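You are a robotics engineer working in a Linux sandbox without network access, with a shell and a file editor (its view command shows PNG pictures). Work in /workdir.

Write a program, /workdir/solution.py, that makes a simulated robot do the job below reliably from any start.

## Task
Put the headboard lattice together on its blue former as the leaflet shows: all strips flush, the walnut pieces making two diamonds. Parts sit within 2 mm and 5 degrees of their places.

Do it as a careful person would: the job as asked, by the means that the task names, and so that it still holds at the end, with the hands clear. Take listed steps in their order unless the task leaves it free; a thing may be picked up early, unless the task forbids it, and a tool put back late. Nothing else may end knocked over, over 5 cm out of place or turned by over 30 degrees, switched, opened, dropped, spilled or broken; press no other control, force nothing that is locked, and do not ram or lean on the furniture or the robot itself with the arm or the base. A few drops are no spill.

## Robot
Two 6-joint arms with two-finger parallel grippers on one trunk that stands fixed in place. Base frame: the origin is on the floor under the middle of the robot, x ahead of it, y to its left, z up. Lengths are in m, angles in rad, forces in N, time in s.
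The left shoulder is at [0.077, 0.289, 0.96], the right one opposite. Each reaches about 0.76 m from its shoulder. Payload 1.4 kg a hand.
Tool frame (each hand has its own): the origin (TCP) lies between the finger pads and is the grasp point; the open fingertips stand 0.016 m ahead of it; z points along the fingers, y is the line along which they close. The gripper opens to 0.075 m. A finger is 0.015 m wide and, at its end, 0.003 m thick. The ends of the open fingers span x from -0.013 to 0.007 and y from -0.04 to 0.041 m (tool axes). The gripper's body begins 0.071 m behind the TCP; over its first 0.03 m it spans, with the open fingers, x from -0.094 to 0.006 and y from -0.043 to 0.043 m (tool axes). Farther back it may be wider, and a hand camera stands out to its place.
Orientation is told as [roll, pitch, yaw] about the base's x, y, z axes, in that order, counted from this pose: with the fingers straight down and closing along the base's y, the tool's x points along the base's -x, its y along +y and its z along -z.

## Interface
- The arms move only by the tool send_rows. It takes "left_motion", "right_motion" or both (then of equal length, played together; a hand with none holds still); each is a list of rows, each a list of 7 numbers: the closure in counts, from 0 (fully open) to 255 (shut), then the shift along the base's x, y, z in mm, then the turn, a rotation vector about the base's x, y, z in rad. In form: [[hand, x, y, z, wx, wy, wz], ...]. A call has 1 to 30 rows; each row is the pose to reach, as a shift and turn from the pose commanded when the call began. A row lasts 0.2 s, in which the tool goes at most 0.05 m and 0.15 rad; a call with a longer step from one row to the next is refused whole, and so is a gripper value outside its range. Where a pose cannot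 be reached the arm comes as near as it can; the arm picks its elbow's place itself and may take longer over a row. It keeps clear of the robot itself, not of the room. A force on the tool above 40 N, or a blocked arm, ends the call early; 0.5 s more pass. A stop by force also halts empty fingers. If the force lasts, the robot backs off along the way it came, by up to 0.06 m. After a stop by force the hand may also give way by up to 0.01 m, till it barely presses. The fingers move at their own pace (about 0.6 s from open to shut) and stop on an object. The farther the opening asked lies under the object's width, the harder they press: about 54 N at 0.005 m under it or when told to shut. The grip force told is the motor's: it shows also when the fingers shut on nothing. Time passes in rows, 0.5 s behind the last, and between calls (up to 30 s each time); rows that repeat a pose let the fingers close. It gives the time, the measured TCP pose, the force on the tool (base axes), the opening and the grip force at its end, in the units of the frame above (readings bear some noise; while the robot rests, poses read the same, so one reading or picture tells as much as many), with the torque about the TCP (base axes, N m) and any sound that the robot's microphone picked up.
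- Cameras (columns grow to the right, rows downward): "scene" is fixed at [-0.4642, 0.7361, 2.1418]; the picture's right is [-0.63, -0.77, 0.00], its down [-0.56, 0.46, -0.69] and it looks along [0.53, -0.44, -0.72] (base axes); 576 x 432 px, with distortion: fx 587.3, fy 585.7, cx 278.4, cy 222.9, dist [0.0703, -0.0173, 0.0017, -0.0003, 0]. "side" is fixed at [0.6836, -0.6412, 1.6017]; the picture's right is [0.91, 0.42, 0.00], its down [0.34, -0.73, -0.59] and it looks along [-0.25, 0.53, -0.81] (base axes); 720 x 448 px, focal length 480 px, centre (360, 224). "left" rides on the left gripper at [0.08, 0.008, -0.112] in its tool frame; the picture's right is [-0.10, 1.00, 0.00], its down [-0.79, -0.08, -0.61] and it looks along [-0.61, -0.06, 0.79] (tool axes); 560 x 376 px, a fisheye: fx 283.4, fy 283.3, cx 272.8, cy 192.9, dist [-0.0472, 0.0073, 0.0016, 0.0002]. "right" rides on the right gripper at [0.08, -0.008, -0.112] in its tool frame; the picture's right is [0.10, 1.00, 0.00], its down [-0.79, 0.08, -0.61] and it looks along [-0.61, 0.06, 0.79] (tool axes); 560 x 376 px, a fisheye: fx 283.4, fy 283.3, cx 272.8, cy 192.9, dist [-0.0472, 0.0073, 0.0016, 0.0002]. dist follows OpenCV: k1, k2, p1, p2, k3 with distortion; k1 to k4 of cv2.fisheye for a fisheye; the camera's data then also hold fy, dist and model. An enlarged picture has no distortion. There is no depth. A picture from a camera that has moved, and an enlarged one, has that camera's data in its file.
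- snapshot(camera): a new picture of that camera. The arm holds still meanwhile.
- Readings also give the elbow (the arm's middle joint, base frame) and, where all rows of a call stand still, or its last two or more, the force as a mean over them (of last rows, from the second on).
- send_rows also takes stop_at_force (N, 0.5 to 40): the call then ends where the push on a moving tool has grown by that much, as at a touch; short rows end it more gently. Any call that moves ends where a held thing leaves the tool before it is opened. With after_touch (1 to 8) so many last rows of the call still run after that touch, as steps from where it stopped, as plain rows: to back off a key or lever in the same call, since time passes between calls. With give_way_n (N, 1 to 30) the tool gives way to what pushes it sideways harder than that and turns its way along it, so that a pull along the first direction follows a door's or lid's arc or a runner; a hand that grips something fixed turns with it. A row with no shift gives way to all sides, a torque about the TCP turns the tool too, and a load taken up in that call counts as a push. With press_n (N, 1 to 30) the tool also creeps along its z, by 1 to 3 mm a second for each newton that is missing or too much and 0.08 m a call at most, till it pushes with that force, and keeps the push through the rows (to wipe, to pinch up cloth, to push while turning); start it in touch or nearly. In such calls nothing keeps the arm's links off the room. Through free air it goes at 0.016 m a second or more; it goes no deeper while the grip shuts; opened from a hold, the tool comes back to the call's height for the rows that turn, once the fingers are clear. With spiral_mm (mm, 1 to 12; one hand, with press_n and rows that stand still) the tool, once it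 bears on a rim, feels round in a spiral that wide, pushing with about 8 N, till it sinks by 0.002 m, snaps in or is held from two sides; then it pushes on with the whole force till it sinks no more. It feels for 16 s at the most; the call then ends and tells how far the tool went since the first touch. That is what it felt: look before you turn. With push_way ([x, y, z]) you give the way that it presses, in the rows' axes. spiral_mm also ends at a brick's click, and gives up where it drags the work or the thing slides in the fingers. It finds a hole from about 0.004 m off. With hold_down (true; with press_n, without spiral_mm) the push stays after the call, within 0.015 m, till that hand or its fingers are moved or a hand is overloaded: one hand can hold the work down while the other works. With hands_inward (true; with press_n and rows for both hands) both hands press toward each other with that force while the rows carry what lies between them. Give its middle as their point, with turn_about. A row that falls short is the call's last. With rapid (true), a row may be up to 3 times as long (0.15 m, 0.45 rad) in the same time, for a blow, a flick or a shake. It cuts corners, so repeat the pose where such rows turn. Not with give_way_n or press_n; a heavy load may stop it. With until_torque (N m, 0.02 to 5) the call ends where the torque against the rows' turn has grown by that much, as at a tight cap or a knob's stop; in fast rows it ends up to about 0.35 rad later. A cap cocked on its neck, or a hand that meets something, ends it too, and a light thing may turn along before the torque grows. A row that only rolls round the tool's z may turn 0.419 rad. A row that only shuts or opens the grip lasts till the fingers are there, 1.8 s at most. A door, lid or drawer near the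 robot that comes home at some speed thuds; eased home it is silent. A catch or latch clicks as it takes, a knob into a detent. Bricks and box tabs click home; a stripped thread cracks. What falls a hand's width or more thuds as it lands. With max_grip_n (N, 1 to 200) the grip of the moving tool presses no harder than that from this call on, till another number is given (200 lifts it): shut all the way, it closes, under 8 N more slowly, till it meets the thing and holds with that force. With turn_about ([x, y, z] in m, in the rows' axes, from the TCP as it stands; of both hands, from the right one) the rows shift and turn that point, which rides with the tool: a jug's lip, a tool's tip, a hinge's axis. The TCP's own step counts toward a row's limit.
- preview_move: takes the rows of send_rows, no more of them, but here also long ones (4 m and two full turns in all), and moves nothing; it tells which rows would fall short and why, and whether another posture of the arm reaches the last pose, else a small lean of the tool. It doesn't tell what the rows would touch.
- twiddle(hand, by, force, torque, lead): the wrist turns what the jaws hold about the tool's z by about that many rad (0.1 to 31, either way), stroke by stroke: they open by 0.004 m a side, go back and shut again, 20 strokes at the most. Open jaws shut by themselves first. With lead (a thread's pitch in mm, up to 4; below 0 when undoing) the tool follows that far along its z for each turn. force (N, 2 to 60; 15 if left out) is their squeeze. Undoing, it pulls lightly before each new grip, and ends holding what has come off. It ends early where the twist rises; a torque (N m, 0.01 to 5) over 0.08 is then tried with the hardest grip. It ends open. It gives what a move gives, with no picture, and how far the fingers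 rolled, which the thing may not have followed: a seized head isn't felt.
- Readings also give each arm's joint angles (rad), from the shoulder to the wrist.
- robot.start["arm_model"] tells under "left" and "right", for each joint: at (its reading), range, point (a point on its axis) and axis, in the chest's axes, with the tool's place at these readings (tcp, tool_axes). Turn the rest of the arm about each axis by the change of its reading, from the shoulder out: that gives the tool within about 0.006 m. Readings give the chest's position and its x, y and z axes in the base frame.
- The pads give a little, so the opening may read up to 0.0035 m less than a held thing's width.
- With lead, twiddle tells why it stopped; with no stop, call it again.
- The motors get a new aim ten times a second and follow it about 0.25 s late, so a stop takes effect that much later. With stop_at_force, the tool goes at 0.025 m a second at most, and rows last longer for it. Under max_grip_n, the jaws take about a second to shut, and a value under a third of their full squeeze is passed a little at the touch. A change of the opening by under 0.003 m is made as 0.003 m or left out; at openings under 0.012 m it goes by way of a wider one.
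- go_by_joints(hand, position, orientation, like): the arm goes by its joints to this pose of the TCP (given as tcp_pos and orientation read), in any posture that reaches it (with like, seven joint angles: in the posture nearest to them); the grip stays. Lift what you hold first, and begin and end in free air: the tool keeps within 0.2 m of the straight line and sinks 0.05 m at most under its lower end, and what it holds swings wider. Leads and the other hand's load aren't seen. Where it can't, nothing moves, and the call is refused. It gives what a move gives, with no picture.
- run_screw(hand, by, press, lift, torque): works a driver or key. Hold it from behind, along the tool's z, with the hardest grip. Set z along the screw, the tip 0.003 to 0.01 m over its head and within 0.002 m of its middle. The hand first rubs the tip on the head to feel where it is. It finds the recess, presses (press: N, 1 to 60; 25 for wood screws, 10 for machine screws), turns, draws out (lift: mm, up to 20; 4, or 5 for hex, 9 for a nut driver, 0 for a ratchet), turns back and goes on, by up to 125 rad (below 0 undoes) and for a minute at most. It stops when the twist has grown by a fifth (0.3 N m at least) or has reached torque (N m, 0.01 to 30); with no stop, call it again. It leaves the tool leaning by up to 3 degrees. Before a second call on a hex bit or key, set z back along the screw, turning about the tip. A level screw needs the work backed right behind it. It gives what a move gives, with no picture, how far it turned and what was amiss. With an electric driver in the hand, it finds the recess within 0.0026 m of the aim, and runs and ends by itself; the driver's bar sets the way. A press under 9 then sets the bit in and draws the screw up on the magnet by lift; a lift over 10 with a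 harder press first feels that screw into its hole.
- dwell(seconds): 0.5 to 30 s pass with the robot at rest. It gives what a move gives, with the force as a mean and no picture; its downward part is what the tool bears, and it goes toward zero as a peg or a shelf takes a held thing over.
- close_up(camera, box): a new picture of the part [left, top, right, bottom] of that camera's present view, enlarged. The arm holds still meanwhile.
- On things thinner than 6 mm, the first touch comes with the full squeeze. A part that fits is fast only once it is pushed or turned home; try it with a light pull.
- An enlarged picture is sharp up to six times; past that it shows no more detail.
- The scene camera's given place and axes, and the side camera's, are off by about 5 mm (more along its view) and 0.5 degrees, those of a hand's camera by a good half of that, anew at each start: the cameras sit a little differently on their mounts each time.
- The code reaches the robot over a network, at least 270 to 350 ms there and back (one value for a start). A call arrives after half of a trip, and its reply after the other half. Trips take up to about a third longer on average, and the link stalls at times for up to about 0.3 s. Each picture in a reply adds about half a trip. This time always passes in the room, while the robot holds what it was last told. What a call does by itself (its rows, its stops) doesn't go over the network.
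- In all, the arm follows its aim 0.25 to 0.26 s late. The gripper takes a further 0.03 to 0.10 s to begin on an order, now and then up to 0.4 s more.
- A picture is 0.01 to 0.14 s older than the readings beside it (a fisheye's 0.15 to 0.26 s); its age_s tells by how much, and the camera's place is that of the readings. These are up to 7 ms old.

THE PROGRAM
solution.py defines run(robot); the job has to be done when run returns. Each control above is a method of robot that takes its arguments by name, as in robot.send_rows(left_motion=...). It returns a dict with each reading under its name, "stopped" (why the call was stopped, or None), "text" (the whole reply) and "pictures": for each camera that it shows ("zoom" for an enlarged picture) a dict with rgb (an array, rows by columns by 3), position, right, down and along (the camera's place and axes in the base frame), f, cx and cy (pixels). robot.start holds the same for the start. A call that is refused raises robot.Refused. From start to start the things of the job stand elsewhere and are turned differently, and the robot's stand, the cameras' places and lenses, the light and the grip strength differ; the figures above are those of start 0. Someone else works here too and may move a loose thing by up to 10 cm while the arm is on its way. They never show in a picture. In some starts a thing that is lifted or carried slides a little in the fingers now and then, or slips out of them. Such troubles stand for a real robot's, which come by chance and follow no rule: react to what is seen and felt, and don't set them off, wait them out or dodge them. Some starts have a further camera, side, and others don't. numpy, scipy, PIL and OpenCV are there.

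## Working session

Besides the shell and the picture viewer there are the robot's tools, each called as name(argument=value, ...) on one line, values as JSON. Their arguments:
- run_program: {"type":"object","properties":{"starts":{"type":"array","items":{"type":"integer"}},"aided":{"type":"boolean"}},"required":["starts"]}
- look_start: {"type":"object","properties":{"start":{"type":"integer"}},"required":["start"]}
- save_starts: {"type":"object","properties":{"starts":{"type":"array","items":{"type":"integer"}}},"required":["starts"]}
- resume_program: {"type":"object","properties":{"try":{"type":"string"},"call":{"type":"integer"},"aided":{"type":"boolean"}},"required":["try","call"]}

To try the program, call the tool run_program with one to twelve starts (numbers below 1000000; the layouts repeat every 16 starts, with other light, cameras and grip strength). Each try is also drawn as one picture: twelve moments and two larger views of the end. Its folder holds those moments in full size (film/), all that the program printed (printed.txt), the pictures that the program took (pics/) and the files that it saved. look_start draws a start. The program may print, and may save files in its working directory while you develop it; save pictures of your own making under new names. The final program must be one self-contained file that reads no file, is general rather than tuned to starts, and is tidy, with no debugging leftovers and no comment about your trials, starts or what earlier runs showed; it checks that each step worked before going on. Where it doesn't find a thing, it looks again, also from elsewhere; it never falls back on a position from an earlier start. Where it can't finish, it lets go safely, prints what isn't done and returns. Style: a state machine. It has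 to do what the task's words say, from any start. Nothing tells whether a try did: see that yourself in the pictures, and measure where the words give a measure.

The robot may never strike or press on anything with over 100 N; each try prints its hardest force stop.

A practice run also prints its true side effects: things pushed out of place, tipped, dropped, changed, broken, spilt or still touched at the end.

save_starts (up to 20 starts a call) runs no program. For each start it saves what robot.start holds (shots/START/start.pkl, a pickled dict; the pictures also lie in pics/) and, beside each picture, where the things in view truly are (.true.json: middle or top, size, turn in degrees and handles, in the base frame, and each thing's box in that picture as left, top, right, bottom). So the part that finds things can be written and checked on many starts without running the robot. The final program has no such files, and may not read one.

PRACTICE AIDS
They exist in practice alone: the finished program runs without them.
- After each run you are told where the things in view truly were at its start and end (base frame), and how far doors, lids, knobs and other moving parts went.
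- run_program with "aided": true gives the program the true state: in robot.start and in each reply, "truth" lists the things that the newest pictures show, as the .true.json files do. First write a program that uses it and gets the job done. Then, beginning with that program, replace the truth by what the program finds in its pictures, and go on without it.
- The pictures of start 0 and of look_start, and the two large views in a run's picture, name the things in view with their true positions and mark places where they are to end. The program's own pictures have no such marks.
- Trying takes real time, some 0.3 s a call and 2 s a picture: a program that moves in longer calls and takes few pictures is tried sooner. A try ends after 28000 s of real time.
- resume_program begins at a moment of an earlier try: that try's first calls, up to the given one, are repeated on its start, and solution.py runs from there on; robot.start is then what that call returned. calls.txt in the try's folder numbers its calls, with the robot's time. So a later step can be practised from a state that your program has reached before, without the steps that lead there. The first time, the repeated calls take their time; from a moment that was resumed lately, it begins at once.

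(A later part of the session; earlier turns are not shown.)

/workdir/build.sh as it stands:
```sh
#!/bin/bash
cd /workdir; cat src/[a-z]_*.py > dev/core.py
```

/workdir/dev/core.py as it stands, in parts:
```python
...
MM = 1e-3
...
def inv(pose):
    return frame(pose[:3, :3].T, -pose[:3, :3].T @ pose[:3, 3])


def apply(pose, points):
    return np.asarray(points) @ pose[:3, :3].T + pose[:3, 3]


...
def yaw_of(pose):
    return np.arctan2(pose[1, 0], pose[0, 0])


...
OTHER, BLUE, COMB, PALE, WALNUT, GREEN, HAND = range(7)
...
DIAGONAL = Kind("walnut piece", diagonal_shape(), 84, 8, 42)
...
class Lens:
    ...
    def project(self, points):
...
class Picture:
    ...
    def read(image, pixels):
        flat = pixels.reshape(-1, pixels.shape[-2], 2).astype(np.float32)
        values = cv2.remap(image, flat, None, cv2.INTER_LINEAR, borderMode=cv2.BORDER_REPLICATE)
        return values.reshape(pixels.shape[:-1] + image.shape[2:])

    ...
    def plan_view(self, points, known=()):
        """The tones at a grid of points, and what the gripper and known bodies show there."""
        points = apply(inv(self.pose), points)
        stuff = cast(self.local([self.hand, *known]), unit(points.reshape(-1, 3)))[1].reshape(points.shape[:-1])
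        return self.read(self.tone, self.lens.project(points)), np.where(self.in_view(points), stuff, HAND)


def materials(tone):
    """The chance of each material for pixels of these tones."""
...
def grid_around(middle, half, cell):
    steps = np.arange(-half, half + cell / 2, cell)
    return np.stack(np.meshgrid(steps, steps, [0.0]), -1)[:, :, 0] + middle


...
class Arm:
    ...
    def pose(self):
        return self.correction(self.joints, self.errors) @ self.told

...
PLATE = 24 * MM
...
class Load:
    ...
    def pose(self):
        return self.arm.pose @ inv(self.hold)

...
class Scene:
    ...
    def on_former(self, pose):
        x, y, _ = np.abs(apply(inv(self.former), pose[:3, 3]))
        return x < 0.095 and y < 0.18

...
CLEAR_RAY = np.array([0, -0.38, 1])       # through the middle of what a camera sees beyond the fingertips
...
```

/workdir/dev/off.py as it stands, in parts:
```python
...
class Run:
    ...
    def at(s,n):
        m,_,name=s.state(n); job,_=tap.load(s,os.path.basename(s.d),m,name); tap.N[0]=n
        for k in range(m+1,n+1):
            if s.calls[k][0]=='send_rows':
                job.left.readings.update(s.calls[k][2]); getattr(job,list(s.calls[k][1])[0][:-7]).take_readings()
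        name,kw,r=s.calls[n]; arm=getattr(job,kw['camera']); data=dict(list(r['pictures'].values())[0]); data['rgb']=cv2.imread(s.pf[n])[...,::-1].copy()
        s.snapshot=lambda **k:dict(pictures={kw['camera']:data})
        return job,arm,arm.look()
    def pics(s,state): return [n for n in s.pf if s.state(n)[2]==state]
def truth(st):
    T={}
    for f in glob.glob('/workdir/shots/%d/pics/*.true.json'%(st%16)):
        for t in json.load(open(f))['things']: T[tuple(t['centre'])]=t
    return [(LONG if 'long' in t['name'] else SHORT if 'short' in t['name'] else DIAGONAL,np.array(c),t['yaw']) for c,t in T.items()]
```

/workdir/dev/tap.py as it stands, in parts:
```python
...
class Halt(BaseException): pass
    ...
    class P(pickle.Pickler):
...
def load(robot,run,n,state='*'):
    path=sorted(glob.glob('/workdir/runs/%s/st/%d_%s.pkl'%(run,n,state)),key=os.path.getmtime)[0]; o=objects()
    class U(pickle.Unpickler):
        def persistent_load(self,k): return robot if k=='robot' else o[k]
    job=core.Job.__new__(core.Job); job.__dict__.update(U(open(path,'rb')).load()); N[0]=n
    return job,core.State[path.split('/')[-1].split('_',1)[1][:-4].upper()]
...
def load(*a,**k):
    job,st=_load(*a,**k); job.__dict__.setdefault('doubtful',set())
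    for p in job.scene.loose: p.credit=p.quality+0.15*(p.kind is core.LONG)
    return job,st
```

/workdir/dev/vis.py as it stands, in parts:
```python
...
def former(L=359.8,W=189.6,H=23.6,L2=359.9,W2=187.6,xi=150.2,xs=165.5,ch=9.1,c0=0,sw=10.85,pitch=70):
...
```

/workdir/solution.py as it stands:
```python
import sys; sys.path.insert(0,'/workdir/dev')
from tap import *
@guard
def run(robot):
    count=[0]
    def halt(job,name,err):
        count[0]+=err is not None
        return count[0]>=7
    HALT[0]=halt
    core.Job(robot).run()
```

```bash
cd /workdir; cat t36.py; echo ------; cat dev/off.py; echo ------; cat dev/tap.py; echo -----; cat dev/sol_resume.py; echo -----; cat t13.py; cat ed.py
```

```text
import sys,re; sys.path.insert(0,'/workdir/dev')
from off import *
rows=[]
for d in sorted(glob.glob('/workdir/runs/%s_*'%sys.argv[1])):
    R=Run(d); T=open(d+'/out.txt').read().split('\n')
    for i,(n,_,name) in enumerate(R.states):
        if name=='route' and R.states[i-1][2]=='pick':
            job,_=tap.load(R,os.path.basename(d),n,'route'); p=job.part.pose; k=job.part.kind; F=job.scene.former
            if abs(p[2,2])<0.7: continue
            z=(p[2,3]-F[2,3])*1000+764
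            if job.scene.on_former(p): tz=794 if k is not LONG else 783
            else:
                t=min((t for t in truth(R.start) if t[0] is k),key=lambda t:np.linalg.norm(t[1][:2]-p[:2,3])); tz=t[1][2]*1000
            nxt=[s for s in R.states[i+1:i+3]]; bad=nxt[0][2]=='seat' and len(nxt)>1 and nxt[1][2]=='recover'
            rows.append((k.name[:5],z-tz,np.degrees(np.arcsin(p[2,0])),np.degrees(np.arcsin(p[2,1])),tz,bad,R.start,n))
for k in ('long ','short','walnu'):
    for tz in sorted({round(r[4]) for r in rows if r[0]==k}):
        A=np.array([r[1:4] for r in rows if r[0]==k and round(r[4])==tz]); print(k,tz,len(A),'mean',A.mean(0),'sd',A.std(0),'min',A.min(0),'max',A.max(0))
for r in rows:
    if r[5] or abs(r[1])>5: print(r[0],'dz %.1f pitch %.1f roll %.1f'%r[1:4],*r[4:])
------
"""offline: rebuild job + picture of a call"""
import sys,os,glob,json,pickle; sys.path.insert(0,'/workdir/dev'); os.environ['OMP_NUM_THREADS']='1'
os.makedirs('/tmp/off',exist_ok=True); os.chdir('/tmp/off')
import tap,core,cv2,numpy as np
from core import *
from tap import P3,six
from show import stream,rundir,picfiles
tap.OUT=sys.stdout if os.environ.get('V') else open('/dev/null','w')
class Run:
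    def __init__(s,r):
        s.d=rundir(r); s.calls={c[2]['n']:c for c in stream(s.d+'/calls.pkl')}; s.pf=picfiles(s.d)
        s.states=sorted((int(os.path.basename(f).split('_')[0]),os.path.getmtime(f),os.path.basename(f)[:-4].split('_',1)[1]) for f in glob.glob(s.d+'/st/*'))
        s.start=int(s.d.split('start')[-1])
    def state(s,n): return [t for t in s.states if t[0]<n][-1]
    def at(s,n):
        m,_,name=s.state(n); job,_=tap.load(s,os.path.basename(s.d),m,name); tap.N[0]=n
        for k in range(m+1,n+1):
            if s.calls[k][0]=='send_rows':
                job.left.readings.update(s.calls[k][2]); getattr(job,list(s.calls[k][1])[0][:-7]).take_readings()
        name,kw,r=s.calls[n]; arm=getattr(job,kw['camera']); data=dict(list(r['pictures'].values())[0]); data['rgb']=cv2.imread(s.pf[n])[...,::-1].copy()
        s.snapshot=lambda **k:dict(pictures={kw['camera']:data})
        return job,arm,arm.look()
    def pics(s,state): return [n for n in s.pf if s.state(n)[2]==state]
def truth(st):
    T={}
    for f in glob.glob('/workdir/shots/%d/pics/*.true.json'%(st%16)):
        for t in json.load(open(f))['things']: T[tuple(t['centre'])]=t
    return [(LONG if 'long' in t['name'] else SHORT if 'short' in t['name'] else DIAGONAL,np.array(c),t['yaw']) for c,t in T.items()]
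------
"""dev only: logs calls, fits and prints"""
import sys,pickle,time,copy,os,traceback,glob
os.environ['OMP_NUM_THREADS']='1'
import numpy as np, cv2, core
from core import MM,DEG,inv,gap
cv2.setNumThreads(1)
np.set_printoptions(precision=1,suppress=True,linewidth=200)
OUT=None
def say(*a):
    global OUT
    if OUT is None: OUT=open('out.txt','w',buffering=1)
    print(*a,file=OUT)
class Tap:
    def __init__(s,robot):
        s.r=robot; s.start=robot.start; s.Refused=robot.Refused; s.f=open('calls.pkl','wb'); s.dump('start',{},robot.start); s.truth=robot.start.get('truth')
    def dump(s,name,kw,r):
        r=dict(r); r['n']=N[0]
        if name!='start' and r.get('pictures'): r['pictures']={c:{k:v for k,v in p.items() if k!='rgb'} for c,p in r['pictures'].items()}
        pickle.dump((name,kw,r),s.f); s.f.flush()
    def __getattr__(s,name):
        fn=getattr(s.r,name)
        def call(**kw):
            r=fn(**kw); N[0]+=1; s.dump(name,kw,r); CLOCK[0]=r.get('clock',CLOCK[0])
            if r.get('truth'): s.truth=r['truth']
            if r.get('stopped'): say('#%d'%N[0],'STOP',r['stopped'])
            for k in r:
                if 'out of reach' in k: say('#%d'%N[0],'REACH',r[k])
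            return r
        return call
N=[0]; CLOCK=[0]; VERBOSE=[False]
NAME={id(core.FORMER):'former',id(core.LONG.shape):'long',id(core.SHORT.shape):'short',id(core.DIAGONAL.shape):'diag'}
LAST=[None]
_init=core.Fit.__init__
def init(self,picture,group,guess,doubt,others=(),radius=12):
    t=time.process_time(); _init(self,picture,group,guess,doubt,others,radius)
    d=core.gap(guess,self.pose); R=guess[:3,:3]; name=NAME.get(id(group[0][0]),'?'); LAST.append(self); del LAST[:-30]
    if VERBOSE[0]: say('#%d'%N[0],'fit',name,'q %.2f n %d'%(self.quality,self.count),'at',self.pose[:3,3]*1000,'d',R.T@d[:3]*1000,np.degrees(R.T@d[3:]),'%.2fs'%(time.process_time()-t))
    if self.count:
        with open('fits.pkl','ab') as f: pickle.dump(dict(n=N[0],name=name,q=self.quality,uv=self.pixels.astype(np.float32),good=self.good.astype(np.float32),seen=self.seen,pose=self.pose,cam=picture.pose,hand=picture.hand[1]),f)
core.Fit.__init__=init
def guard(fn):
    def run(robot):
        try: fn(Tap(robot))
        except Halt: pass
        except BaseException: say(traceback.format_exc()); raise
    return run
class Halt(BaseException): pass
def objects():
    o={k:getattr(core,k) for k in ('LONG','SHORT','DIAGONAL','FORMER')}
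    o.update({k+'.shape':getattr(core,k).shape for k in ('LONG','SHORT','DIAGONAL')}); o.update({'P%d'%i:p for i,p in enumerate(core.PLACES)}); return o
def save(job,state):
    ids={id(v):k for k,v in objects().items()}
    class P(pickle.Pickler):
        def persistent_id(self,o): return 'robot' if isinstance(o,Tap) else ids.get(id(o))
    for a in job.arms: a.readings.pop('pictures',None)
    os.makedirs('st',exist_ok=True)
    with open('st/%d_%s.pkl'%(N[0],state),'wb') as f: P(f).dump(job.__dict__)
def load(robot,run,n,state='*'):
    path=sorted(glob.glob('/workdir/runs/%s/st/%d_%s.pkl'%(run,n,state)),key=os.path.getmtime)[0]; o=objects()
    class U(pickle.Unpickler):
        def persistent_load(self,k): return robot if k=='robot' else o[k]
    job=core.Job.__new__(core.Job); job.__dict__.update(U(open(path,'rb')).load()); N[0]=n
    return job,core.State[path.split('/')[-1].split('_',1)[1][:-4].upper()]
def wrap(owner,name,fn):
    old=getattr(owner,name); setattr(owner,name,lambda *a,**k: fn(old,*a,**k))
def P3(p): return '[%.0f %.0f %.0f y%.0f up%.1f]'%(*p[:3,3]*1000,np.degrees(core.yaw_of(p)),p[2,2])
def six(A,B):
    D=inv(A)@B; return ' '.join('%.1f'%v for v in D[:3,3]*1000)+' | '+' '.join('%.1f'%v for v in np.degrees(core.rotvec(D[:3,:3])))
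def find(old,picture,kind,*a):
    v=VERBOSE[0]; VERBOSE[0]=False; t=time.process_time(); r=old(picture,kind,*a); VERBOSE[0]=v
    say('#%d'%N[0],' found',kind.name,'%.1fs'%(time.process_time()-t),*[P3(f.pose)+'%.2f'%f.quality for f in r]); return r
wrap(core,'find_parts',find)
HALT=[lambda job,name,err: False]
def state(name):
    def fn(old,job):
        save(job,name); t=time.process_time()
        if HALT[0](job,name,None): raise Halt
        if name not in('choose','route'): say('#%d'%N[0],name.upper(),job.arm.side,'t%.0f'%CLOCK[0],*([job.place.name[4:-17]] if name in('seat','lay_down') else []))
        try: r=old(job)
        except (core.Trouble,job.robot.Refused) as e:
            say('#%d'%N[0],'TROUBLE in',name,':',e)
            if HALT[0](job,name,e): save(job,'recover'); raise Halt
            raise
        if name=='choose' and r.name=='PICK':
            g=job.grasp.approach; say('#%d'%N[0],'CHOOSE %.1fs'%(time.process_time()-t),job.part.kind.name,P3(job.part.pose),'along %.0f dir'%(g[0,3]*1000),np.round(g[:3,2]*10)/10)
        if name in('calibrate','slide'): say('  former',P3(job.scene.former))
        return r
    wrap(core.Job,name,fn)
for s in core.State:
    if s.name!='END': state(s.name.lower())
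def fm(v): return 'x%5.1f A%5.1f %5.1f B%5.1f %5.1f r%5.1f'%tuple(v[:6])
def play(old,s,*m):
    try: old(s,*m)
    finally:
        a=s.arm; R=(s.place@s.mirror)[:3,:3]
        say('#%-4d play '%N[0],fm(s.stance_at(a.pose)),' f %4.1f %4.1f %4.1f'%tuple(R.T@np.array(a.readings.get(a.side+'_mean force',(0,0,0)))))
wrap(core.Seating,'play',play)
def look(old,s):
    p,h=s.place,s.load.hold; old(s)
    say('#%-4d look '%N[0],fm(s.stance_at(s.arm.pose)),' q %.2f %.2f'%(LAST[-3].quality,LAST[-2].quality),'dF',gap(p,s.place)[:3]/MM,'dH',six(h,s.load.hold))
wrap(core.Seating,'look',look)
def see_place(old,sc,pic,F,place,w):
    r=old(sc,pic,F,place,w)
    if w>1 or r is not None and r.max()>core.FLUSH: say('#%-4d place'%N[0],place.name[4:-17],r,'q %.2f %.2f'%(LAST[-2].quality,LAST[-1].quality)); return r
wrap(core.Scene,'see_place',see_place)
def see_part(old,sc,arm,kind,pose,*a):
    del LAST[:]; r=old(sc,arm,kind,pose,*a); b=max(LAST,key=lambda f:f.quality); say('#%-4d part  q %.2f'%(N[0],b.quality),six(pose,b.pose if r is None else r),'' if r is not None else 'REJECTED'); return r
wrap(core.Scene,'see_part',see_part)
def take(old,job,arm,kind,grasp,*a):
    l=old(job,arm,kind,grasp,*a); say('#%-4d took  w %.1f'%(N[0],arm.reading('gripper_width')*1000),six(grasp.hold,l.hold)); return l
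wrap(core.Job,'take',take)
_load=load
def load(*a,**k):
    job,st=_load(*a,**k); job.__dict__.setdefault('doubtful',set())
    for p in job.scene.loose: p.credit=p.quality+0.15*(p.kind is core.LONG)
    return job,st
-----
import sys; sys.path.insert(0,'/workdir/dev')
from tap import *
# resume.txt: lines of run call state halt-state
@guard
def run(robot):
    start=os.getcwd().split('_')[-1]
    RUN,CALL,STATE,END=[l.split() for l in open('/workdir/dev/resume.txt') if l.split()[0].endswith('_'+start)][0]
    job,state=load(robot,RUN,int(CALL),STATE); count=[0]; first=[1]
    def halt(job,name,err):
        count[0]+=err is not None
        if first: first.pop(); return False
        return count[0]>=3 or name==END
    HALT[0]=halt
    job.run(state)
-----
import sys,time; sys.path.insert(0,'dev')
from t12 import layout
from core import *
for st in map(int,sys.argv[1:]):
    arms,F,loose=layout(st); sc=Scene(F)
    for k,p in loose: sc.loose.append(Part(k,p))
    out=[]; t0=time.time()
    while sc.empty():
        e=sc.empty(); places=[p for p in e if p.step==e[0].step]; parts=[p for p in sc.loose if p.kind is e[0].kind]
        pl=Planner(arms,sc,[]); cost,part,place,arm,g=pl.choice(parts,places)
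        goal=pl.nearer(.017 if cost<np.inf else .012) if sc.filled and (e[0].kind is not LONG or cost>1.5) else None
        if goal is not None:
            h=pl.handle(goal); out.append('pull%.2f,%.2f(%.1f)'%(*goal[:2,3],h[0])); sc.former=goal; continue
        if cost==np.inf: out.append('FAIL %s'%[p.pose[:3,3] for p in parts]); break
        s=pl.routing(Load(arm,part.kind,g.hold,g.width),place)[1].name[0]
        out.append('%s%s%s%.1f'%(arm.side[0],'' if s=='S' else s,'/' if not np.allclose(g.hold,g.approach) else '',cost)); sc.loose.remove(part); sc.filled.append(place)
    if apart(sc.former,sc.home)>.03: out.append('back(%.1f)'%Planner(arms,sc,[]).handle(sc.home)[0])
    print(st,'%.2f,%.2f'%tuple(F[:2,3]),'%.0fs'%(time.time()-t0),*out,flush=True)
import sys
def sub(f,old,new,count=1):
    p='/workdir/src/'+f+'.py'; s=open(p).read()
    assert s.count(old)>=1,(f,old[:60])
    assert count!=1 or s.count(old)==1,('many',f,old[:60])
    open(p,'w').write(s.replace(old,new))
def between(f,start,end,new):
    p='/workdir/src/'+f+'.py'; s=open(p).read(); assert s.count(start)==1,(f,start,s.count(start))
    i=s.index(start); j=s.index(end,i+len(start)) if end else len(s)
    open(p,'w').write(s[:i]+new+s[j:])
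```

```bash
cd /workdir; cat > src/doc.txt <<'EOF'
"""Puts the headboard lattice together on its blue former.

The order is the leaflet's: three long strips, notches up, into the combs; five short strips, notches down,
across them; then two rows of walnut pieces, which make two diamonds.

Both arms first learn their own errors from the former. Parts are found and measured by fitting their edges
in the hand cameras' pictures, guided into place by touch, and then seen to sit flush. The Job class is the
state machine.
"""
EOF
cat > mk_final.sh <<'EOF'
#!/bin/bash
cd /workdir; ./build.sh; (cat src/doc.txt; grep -v '# DEV' dev/core.py) > solution.py; python -m py_compile solution.py && wc -l solution.py
EOF
chmod +x mk_final.sh; ./mk_final.sh
```

```text
1914 solution.py
```

run_program(starts=[48,51])

```text
start 48: the program ran to its end; ended at 1234 s after 504 calls; force stops 0; side effects: none; picture: runs/040_start48/film.png
truly, at the start (base frame, m): long lattice strip middle [0.35, 0.0, 0.749], turned -90.0 degrees; long lattice strip middle [0.391, 0.0, 0.749], turned -90.0 degrees; long lattice strip middle [0.432, 0.0, 0.749], turned -90.0 degrees; short lattice strip middle [0.5, 0.216, 0.749], turned -90.0 degrees; short lattice strip middle [0.483, 0.254, 0.749], turned 93.0 degrees; short lattice strip middle [0.5, 0.296, 0.749], turned -90.0 degrees; short lattice strip middle [0.574, 0.329, 0.749], turned -88.0 degrees; short lattice strip middle [0.5, 0.376, 0.749], turned -90.0 degrees; walnut diagonal middle [0.352, -0.237, 0.749], turned -43.0 degrees; walnut diagonal middle [0.659, -0.347, 0.749], turned 143.0 degrees; walnut diagonal middle [0.428, -0.313, 0.749], turned 177.0 degrees; walnut diagonal middle [0.34, -0.346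, 0.749], turned 122.0 degrees; walnut diagonal middle [0.411, -0.225, 0.749], turned -87.0 degrees; walnut diagonal middle [0.61, -0.243, 0.749], turned 6.0 degrees; walnut diagonal middle [0.56, -0.296, 0.749], turned 0.0 degrees; walnut diagonal middle [0.56, -0.336, 0.749], turned 0.0 degrees
truly, at the end (base frame, m): long lattice strip middle [0.627, -0.003, 0.774], turned -90.0 degrees; long lattice strip middle [0.487, -0.002, 0.774], turned -90.0 degrees; long lattice strip middle [0.557, -0.002, 0.774], turned -90.0 degrees; short lattice strip middle [0.556, -0.142, 0.774], turned -90.0 degrees; short lattice strip middle [0.557, -0.002, 0.774], turned 90.0 degrees; short lattice strip middle [0.556, -0.072, 0.774], turned -90.0 degrees; short lattice strip middle [0.557, 0.068, 0.774], turned -90.0 degrees; short lattice strip middle [0.557, 0.138, 0.774], turned -90.0 degrees; walnut diagonal middle [0.522, 0.033, 0.774], turned -46.0 degrees; walnut diagonal middle [0.591, 0.033, 0.774], turned -135.0 degrees; walnut diagonal middle [0.59, -0.107, 0.774], turned -135.0 degrees; walnut diagonal middle [0.592, 0.103, 0.774], turned 134.0 degrees; walnut diagonal middle [0.591, -0.037, 0.774], turned -45.0 degrees; walnut diagonal middle [0.522, 0.103, 0.774], turned 45.0 degrees; walnut diagonal middle [0.521, -0.037, 0.774], turned 45.0 degrees; walnut diagonal middle [0.52, -0.107, 0.774], turned -46.0 degrees

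start 51: the program ran to its end; ended at 1253 s after 477 calls; force stops 0; side effects: none; picture: runs/040_start51/film.png
truly, at the start (base frame, m): long lattice strip middle [0.3, -0.05, 0.749], turned -90.0 degrees; long lattice strip middle [0.341, -0.05, 0.749], turned -90.0 degrees; long lattice strip middle [0.382, -0.05, 0.749], turned -90.0 degrees; short lattice strip middle [0.365, 0.172, 0.749], turned -96.0 degrees; short lattice strip middle [0.45, 0.206, 0.749], turned -90.0 degrees; short lattice strip middle [0.45, 0.246, 0.749], turned -90.0 degrees; short lattice strip middle [0.493, 0.28, 0.749], turned 86.0 degrees; short lattice strip middle [0.45, 0.326, 0.749], turned -90.0 degrees; walnut diagonal middle [0.39, -0.266, 0.749], turned 0.0 degrees; walnut diagonal middle [0.39, -0.306, 0.749], turned 0.0 degrees; walnut diagonal middle [0.485, -0.329, 0.749], turned 145.0 degrees; walnut diagonal middle [0.362, -0.399, 0.749], turned 65.0 degrees; walnut diagonal middle [0.51, -0.266, 0.749], turned 0.0 degrees; walnut diagonal middle [0.607, -0.313, 0.749], turned 22.0 degrees; walnut diagonal middle [0.499, -0.398, 0.749], turned -143.0 degrees; walnut diagonal middle [0.279, -0.375, 0.749], turned 16.0 degrees
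truly, at the end (base frame, m): long lattice strip middle [0.439, -0.05, 0.774], turned -90.0 degrees; long lattice strip middle [0.509, -0.05, 0.774], turned -90.0 degrees; long lattice strip middle [0.58, -0.05, 0.774], turned -90.0 degrees; short lattice strip middle [0.509, -0.12, 0.774], turned -90.0 degrees; short lattice strip middle [0.51, 0.09, 0.774], turned -90.0 degrees; short lattice strip middle [0.509, -0.19, 0.774], turned -90.0 degrees; short lattice strip middle [0.509, -0.05, 0.774], turned 90.0 degrees; short lattice strip middle [0.51, 0.02, 0.774], turned -90.0 degrees; walnut diagonal middle [0.474, -0.015, 0.774], turned 135.0 degrees; walnut diagonal middle [0.544, -0.156, 0.774], turned 45.0 degrees; walnut diagonal middle [0.474, 0.055, 0.774], turned -135.0 degrees; walnut diagonal middle [0.544, -0.086, 0.774], turned -46.0 degrees; walnut diagonal middle [0.474, -0.086, 0.774], turned 45.0 degrees; walnut diagonal middle [0.473, -0.155, 0.774], turned -45.0 degrees; walnut diagonal middle [0.544, -0.016, 0.774], turned -135.0 degrees; walnut diagonal middle [0.544, 0.055, 0.774], turned 134.0 degrees
Could not guide the part into its place: the short strip does not go in
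```

```bash
cd /workdir; cat > t37.py <<'EOF'
import sys,re; sys.path.insert(0,'/workdir/dev')
from off import *
rows=[]
for d in sorted(glob.glob('/workdir/runs/%s_*'%sys.argv[1])):
    R=Run(d); T=open(d+'/out.txt').read().split('\n')
    for i,(n,_,name) in enumerate(R.states):
        if name=='route' and R.states[i-1][2]=='pick' and [s[2] for s in R.states[i+1:i+3]]==['seat','check']:
            job,_=tap.load(R,os.path.basename(d),n,'route'); p=job.part.pose; k=job.part.kind; F=job.scene.former
            if abs(p[2,2])<0.7 or job.scene.on_former(p): continue
            z=(p[2,3]-F[2,3])*1000+764
            t=min((t for t in truth(R.start) if t[0] is k),key=lambda t:np.linalg.norm(t[1][:2]-p[:2,3])); tz=t[1][2]*1000
            end=R.states[i+2][0]; a=R.states[i+1][0]
            L=[l for l in T if re.match(r'#\d+\s+play',l) and a<int(l[1:].split()[0])<=end]
            v=[float(x) for x in re.findall(r'-?\d+\.\d',L[-1])]
            K=[l for l in T if re.match(r'#\d+\s+look',l) and a<int(l[1:].split()[0])<=end]
            dh=[float(x) for x in K[-1].split('dH')[1].replace('|','').split()]
            j2,_=tap.load(R,os.path.basename(d),a,'seat'); dz=(j2.load.hold[2,3]-job.load.hold[2,3])*1000
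            if k is DIAGONAL: rows.append((z-tz,(v[2]+v[4])/2,dz,dh[2],v[0],v[2]-v[4]))
A=np.array(rows); np.set_printoptions(precision=2); print(len(A)); print(A.mean(0),A.std(0)); print(np.corrcoef(A.T))
np.set_printoptions(precision=1); print(A[np.abs(A[:,0])>3.5])
EOF
python t37.py 039
```

```text
69
[-1.49 -1.   -0.91  0.16 -1.05 -0.27] [2.64 1.14 1.11 0.62 1.54 0.71]
[[ 1.    0.47  0.35 -0.21  0.07  0.16]
 [ 0.47  1.   -0.03 -0.29  0.55  0.52]
 [ 0.35 -0.03  1.   -0.02 -0.14  0.01]
 [-0.21 -0.29 -0.02  1.   -0.36 -0.45]
 [ 0.07  0.55 -0.14 -0.36  1.    0.66]
 [ 0.16  0.52  0.01 -0.45  0.66  1.  ]]
[[-4.  -2.  -0.3  0.1 -2.2 -0.7]
 [-4.6 -2.9 -0.9  0.4 -3.9 -0.8]
 [-6.6 -2.6 -1.3  2.6 -3.5 -1.6]
 [-4.1 -1.8 -2.1 -0.6 -1.8 -0.7]
 [ 6.3  0.3 -0.3 -0.1 -0.4 -0.5]
 [ 4.7 -1.2 -0.9  0.2 -3.2 -1.1]
 [-9.3 -1.9 -3.4 -0.3  1.1 -0.2]
 [-4.3 -1.9 -0.  -0.1 -2.9 -0.4]
 [-6.2  1.9 -1.2 -1.8  4.5  1.6]
 [-3.8 -3.3 -0.7 -0.  -1.3 -0.6]
 [ 3.5  0.3 -1.4  0.4  0.2  1.4]
 [-7.5 -3.  -3.1  0.3 -2.4 -1.3]
 [-5.  -2.3 -0.4  2.8 -1.8 -1.8]
 [ 4.4  3.1 -0.4 -0.3  1.1  0.4]
 [-5.6 -0.2 -3.9  0.7  0.3  0.5]]
```

```bash
cd /workdir; cat > t38.py <<'EOF'
import sys,re; sys.path.insert(0,'/workdir/dev')
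from off import *
ims=[]
for r in sys.argv[1:]:
    R=Run(r); ns=sorted(R.pics('survey'))[:4]; P=[]; col=[(0,0,255),(0,255,0),(255,0,0),(0,255,255)]
    tiles=[]
    for n in ns:
        job,arm,pic=R.at(n); F=job.scene.former
        c=pic.pose[:3,3]; z=F[2,3]-PLATE; ray=pic.pose[:3,:3]@CLEAR_RAY; pt=c+ray*(z-c[2])/ray[2]
        grid=grid_around(pt,0.24,2*MM); tone,stuff=pic.plan_view(grid)
        g=((materials(tone)[...,GREEN]>0.5)&(stuff!=HAND)).astype(np.uint8); g=cv2.morphologyEx(g,cv2.MORPH_OPEN,np.ones((5,5)))
        pts=grid[g>0][:,:2]; P.append(pts[ConvexHull(pts).vertices])
        rgb=pic.read(pic.rgb,pic.lens.project(apply(inv(pic.pose),grid)))[...,::-1].copy()
        cs,_=cv2.findContours(g,cv2.RETR_EXTERNAL,cv2.CHAIN_APPROX_NONE); cv2.drawContours(rgb,cs,-1,(0,0,255),1); tiles.append(rgb)
        L=apply(inv(job.scene.home),np.c_[P[-1],np.zeros(len(P[-1]))])[:,:2]*1000
        print(r,n,'former frame x',L[:,0].min().round(),L[:,0].max().round(),'y',L[:,1].min().round(),L[:,1].max().round(),'yaw %.1f'%np.degrees(yaw_of(F)))
    tiles+=[tiles[0]*0]*(4-len(tiles)); ims.append(np.hstack(tiles))
cv2.imwrite('/workdir/v/a.png',cv2.resize(np.vstack(ims),None,fx=1.4,fy=1.4))
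EOF
python t38.py 039:45 039:41 039:37
```

```text
039:45 35 former frame x -231.0 98.0 y -359.0 -147.0 yaw 0.7
039:45 37 former frame x -182.0 107.0 y -364.0 -212.0 yaw 0.7
039:45 39 former frame x -230.0 71.0 y -242.0 242.0 yaw 0.7
039:45 42 former frame x -229.0 102.0 y 57.0 397.0 yaw 0.7
039:41 35 former frame x -227.0 104.0 y -361.0 -147.0 yaw 1.1
039:41 37 former frame x -151.0 106.0 y -361.0 -190.0 yaw 1.1
039:41 39 former frame x -229.0 75.0 y -241.0 244.0 yaw 1.1
039:41 42 former frame x -229.0 103.0 y 50.0 396.0 yaw 1.1
039:37 35 former frame x -229.0 102.0 y -359.0 -186.0 yaw 0.6
039:37 37 former frame x -180.0 105.0 y -361.0 -195.0 yaw 0.6
039:37 39 former frame x -229.0 75.0 y -243.0 240.0 yaw 0.6
039:37 42 former frame x -229.0 102.0 y 56.0 396.0 yaw 0.6
```

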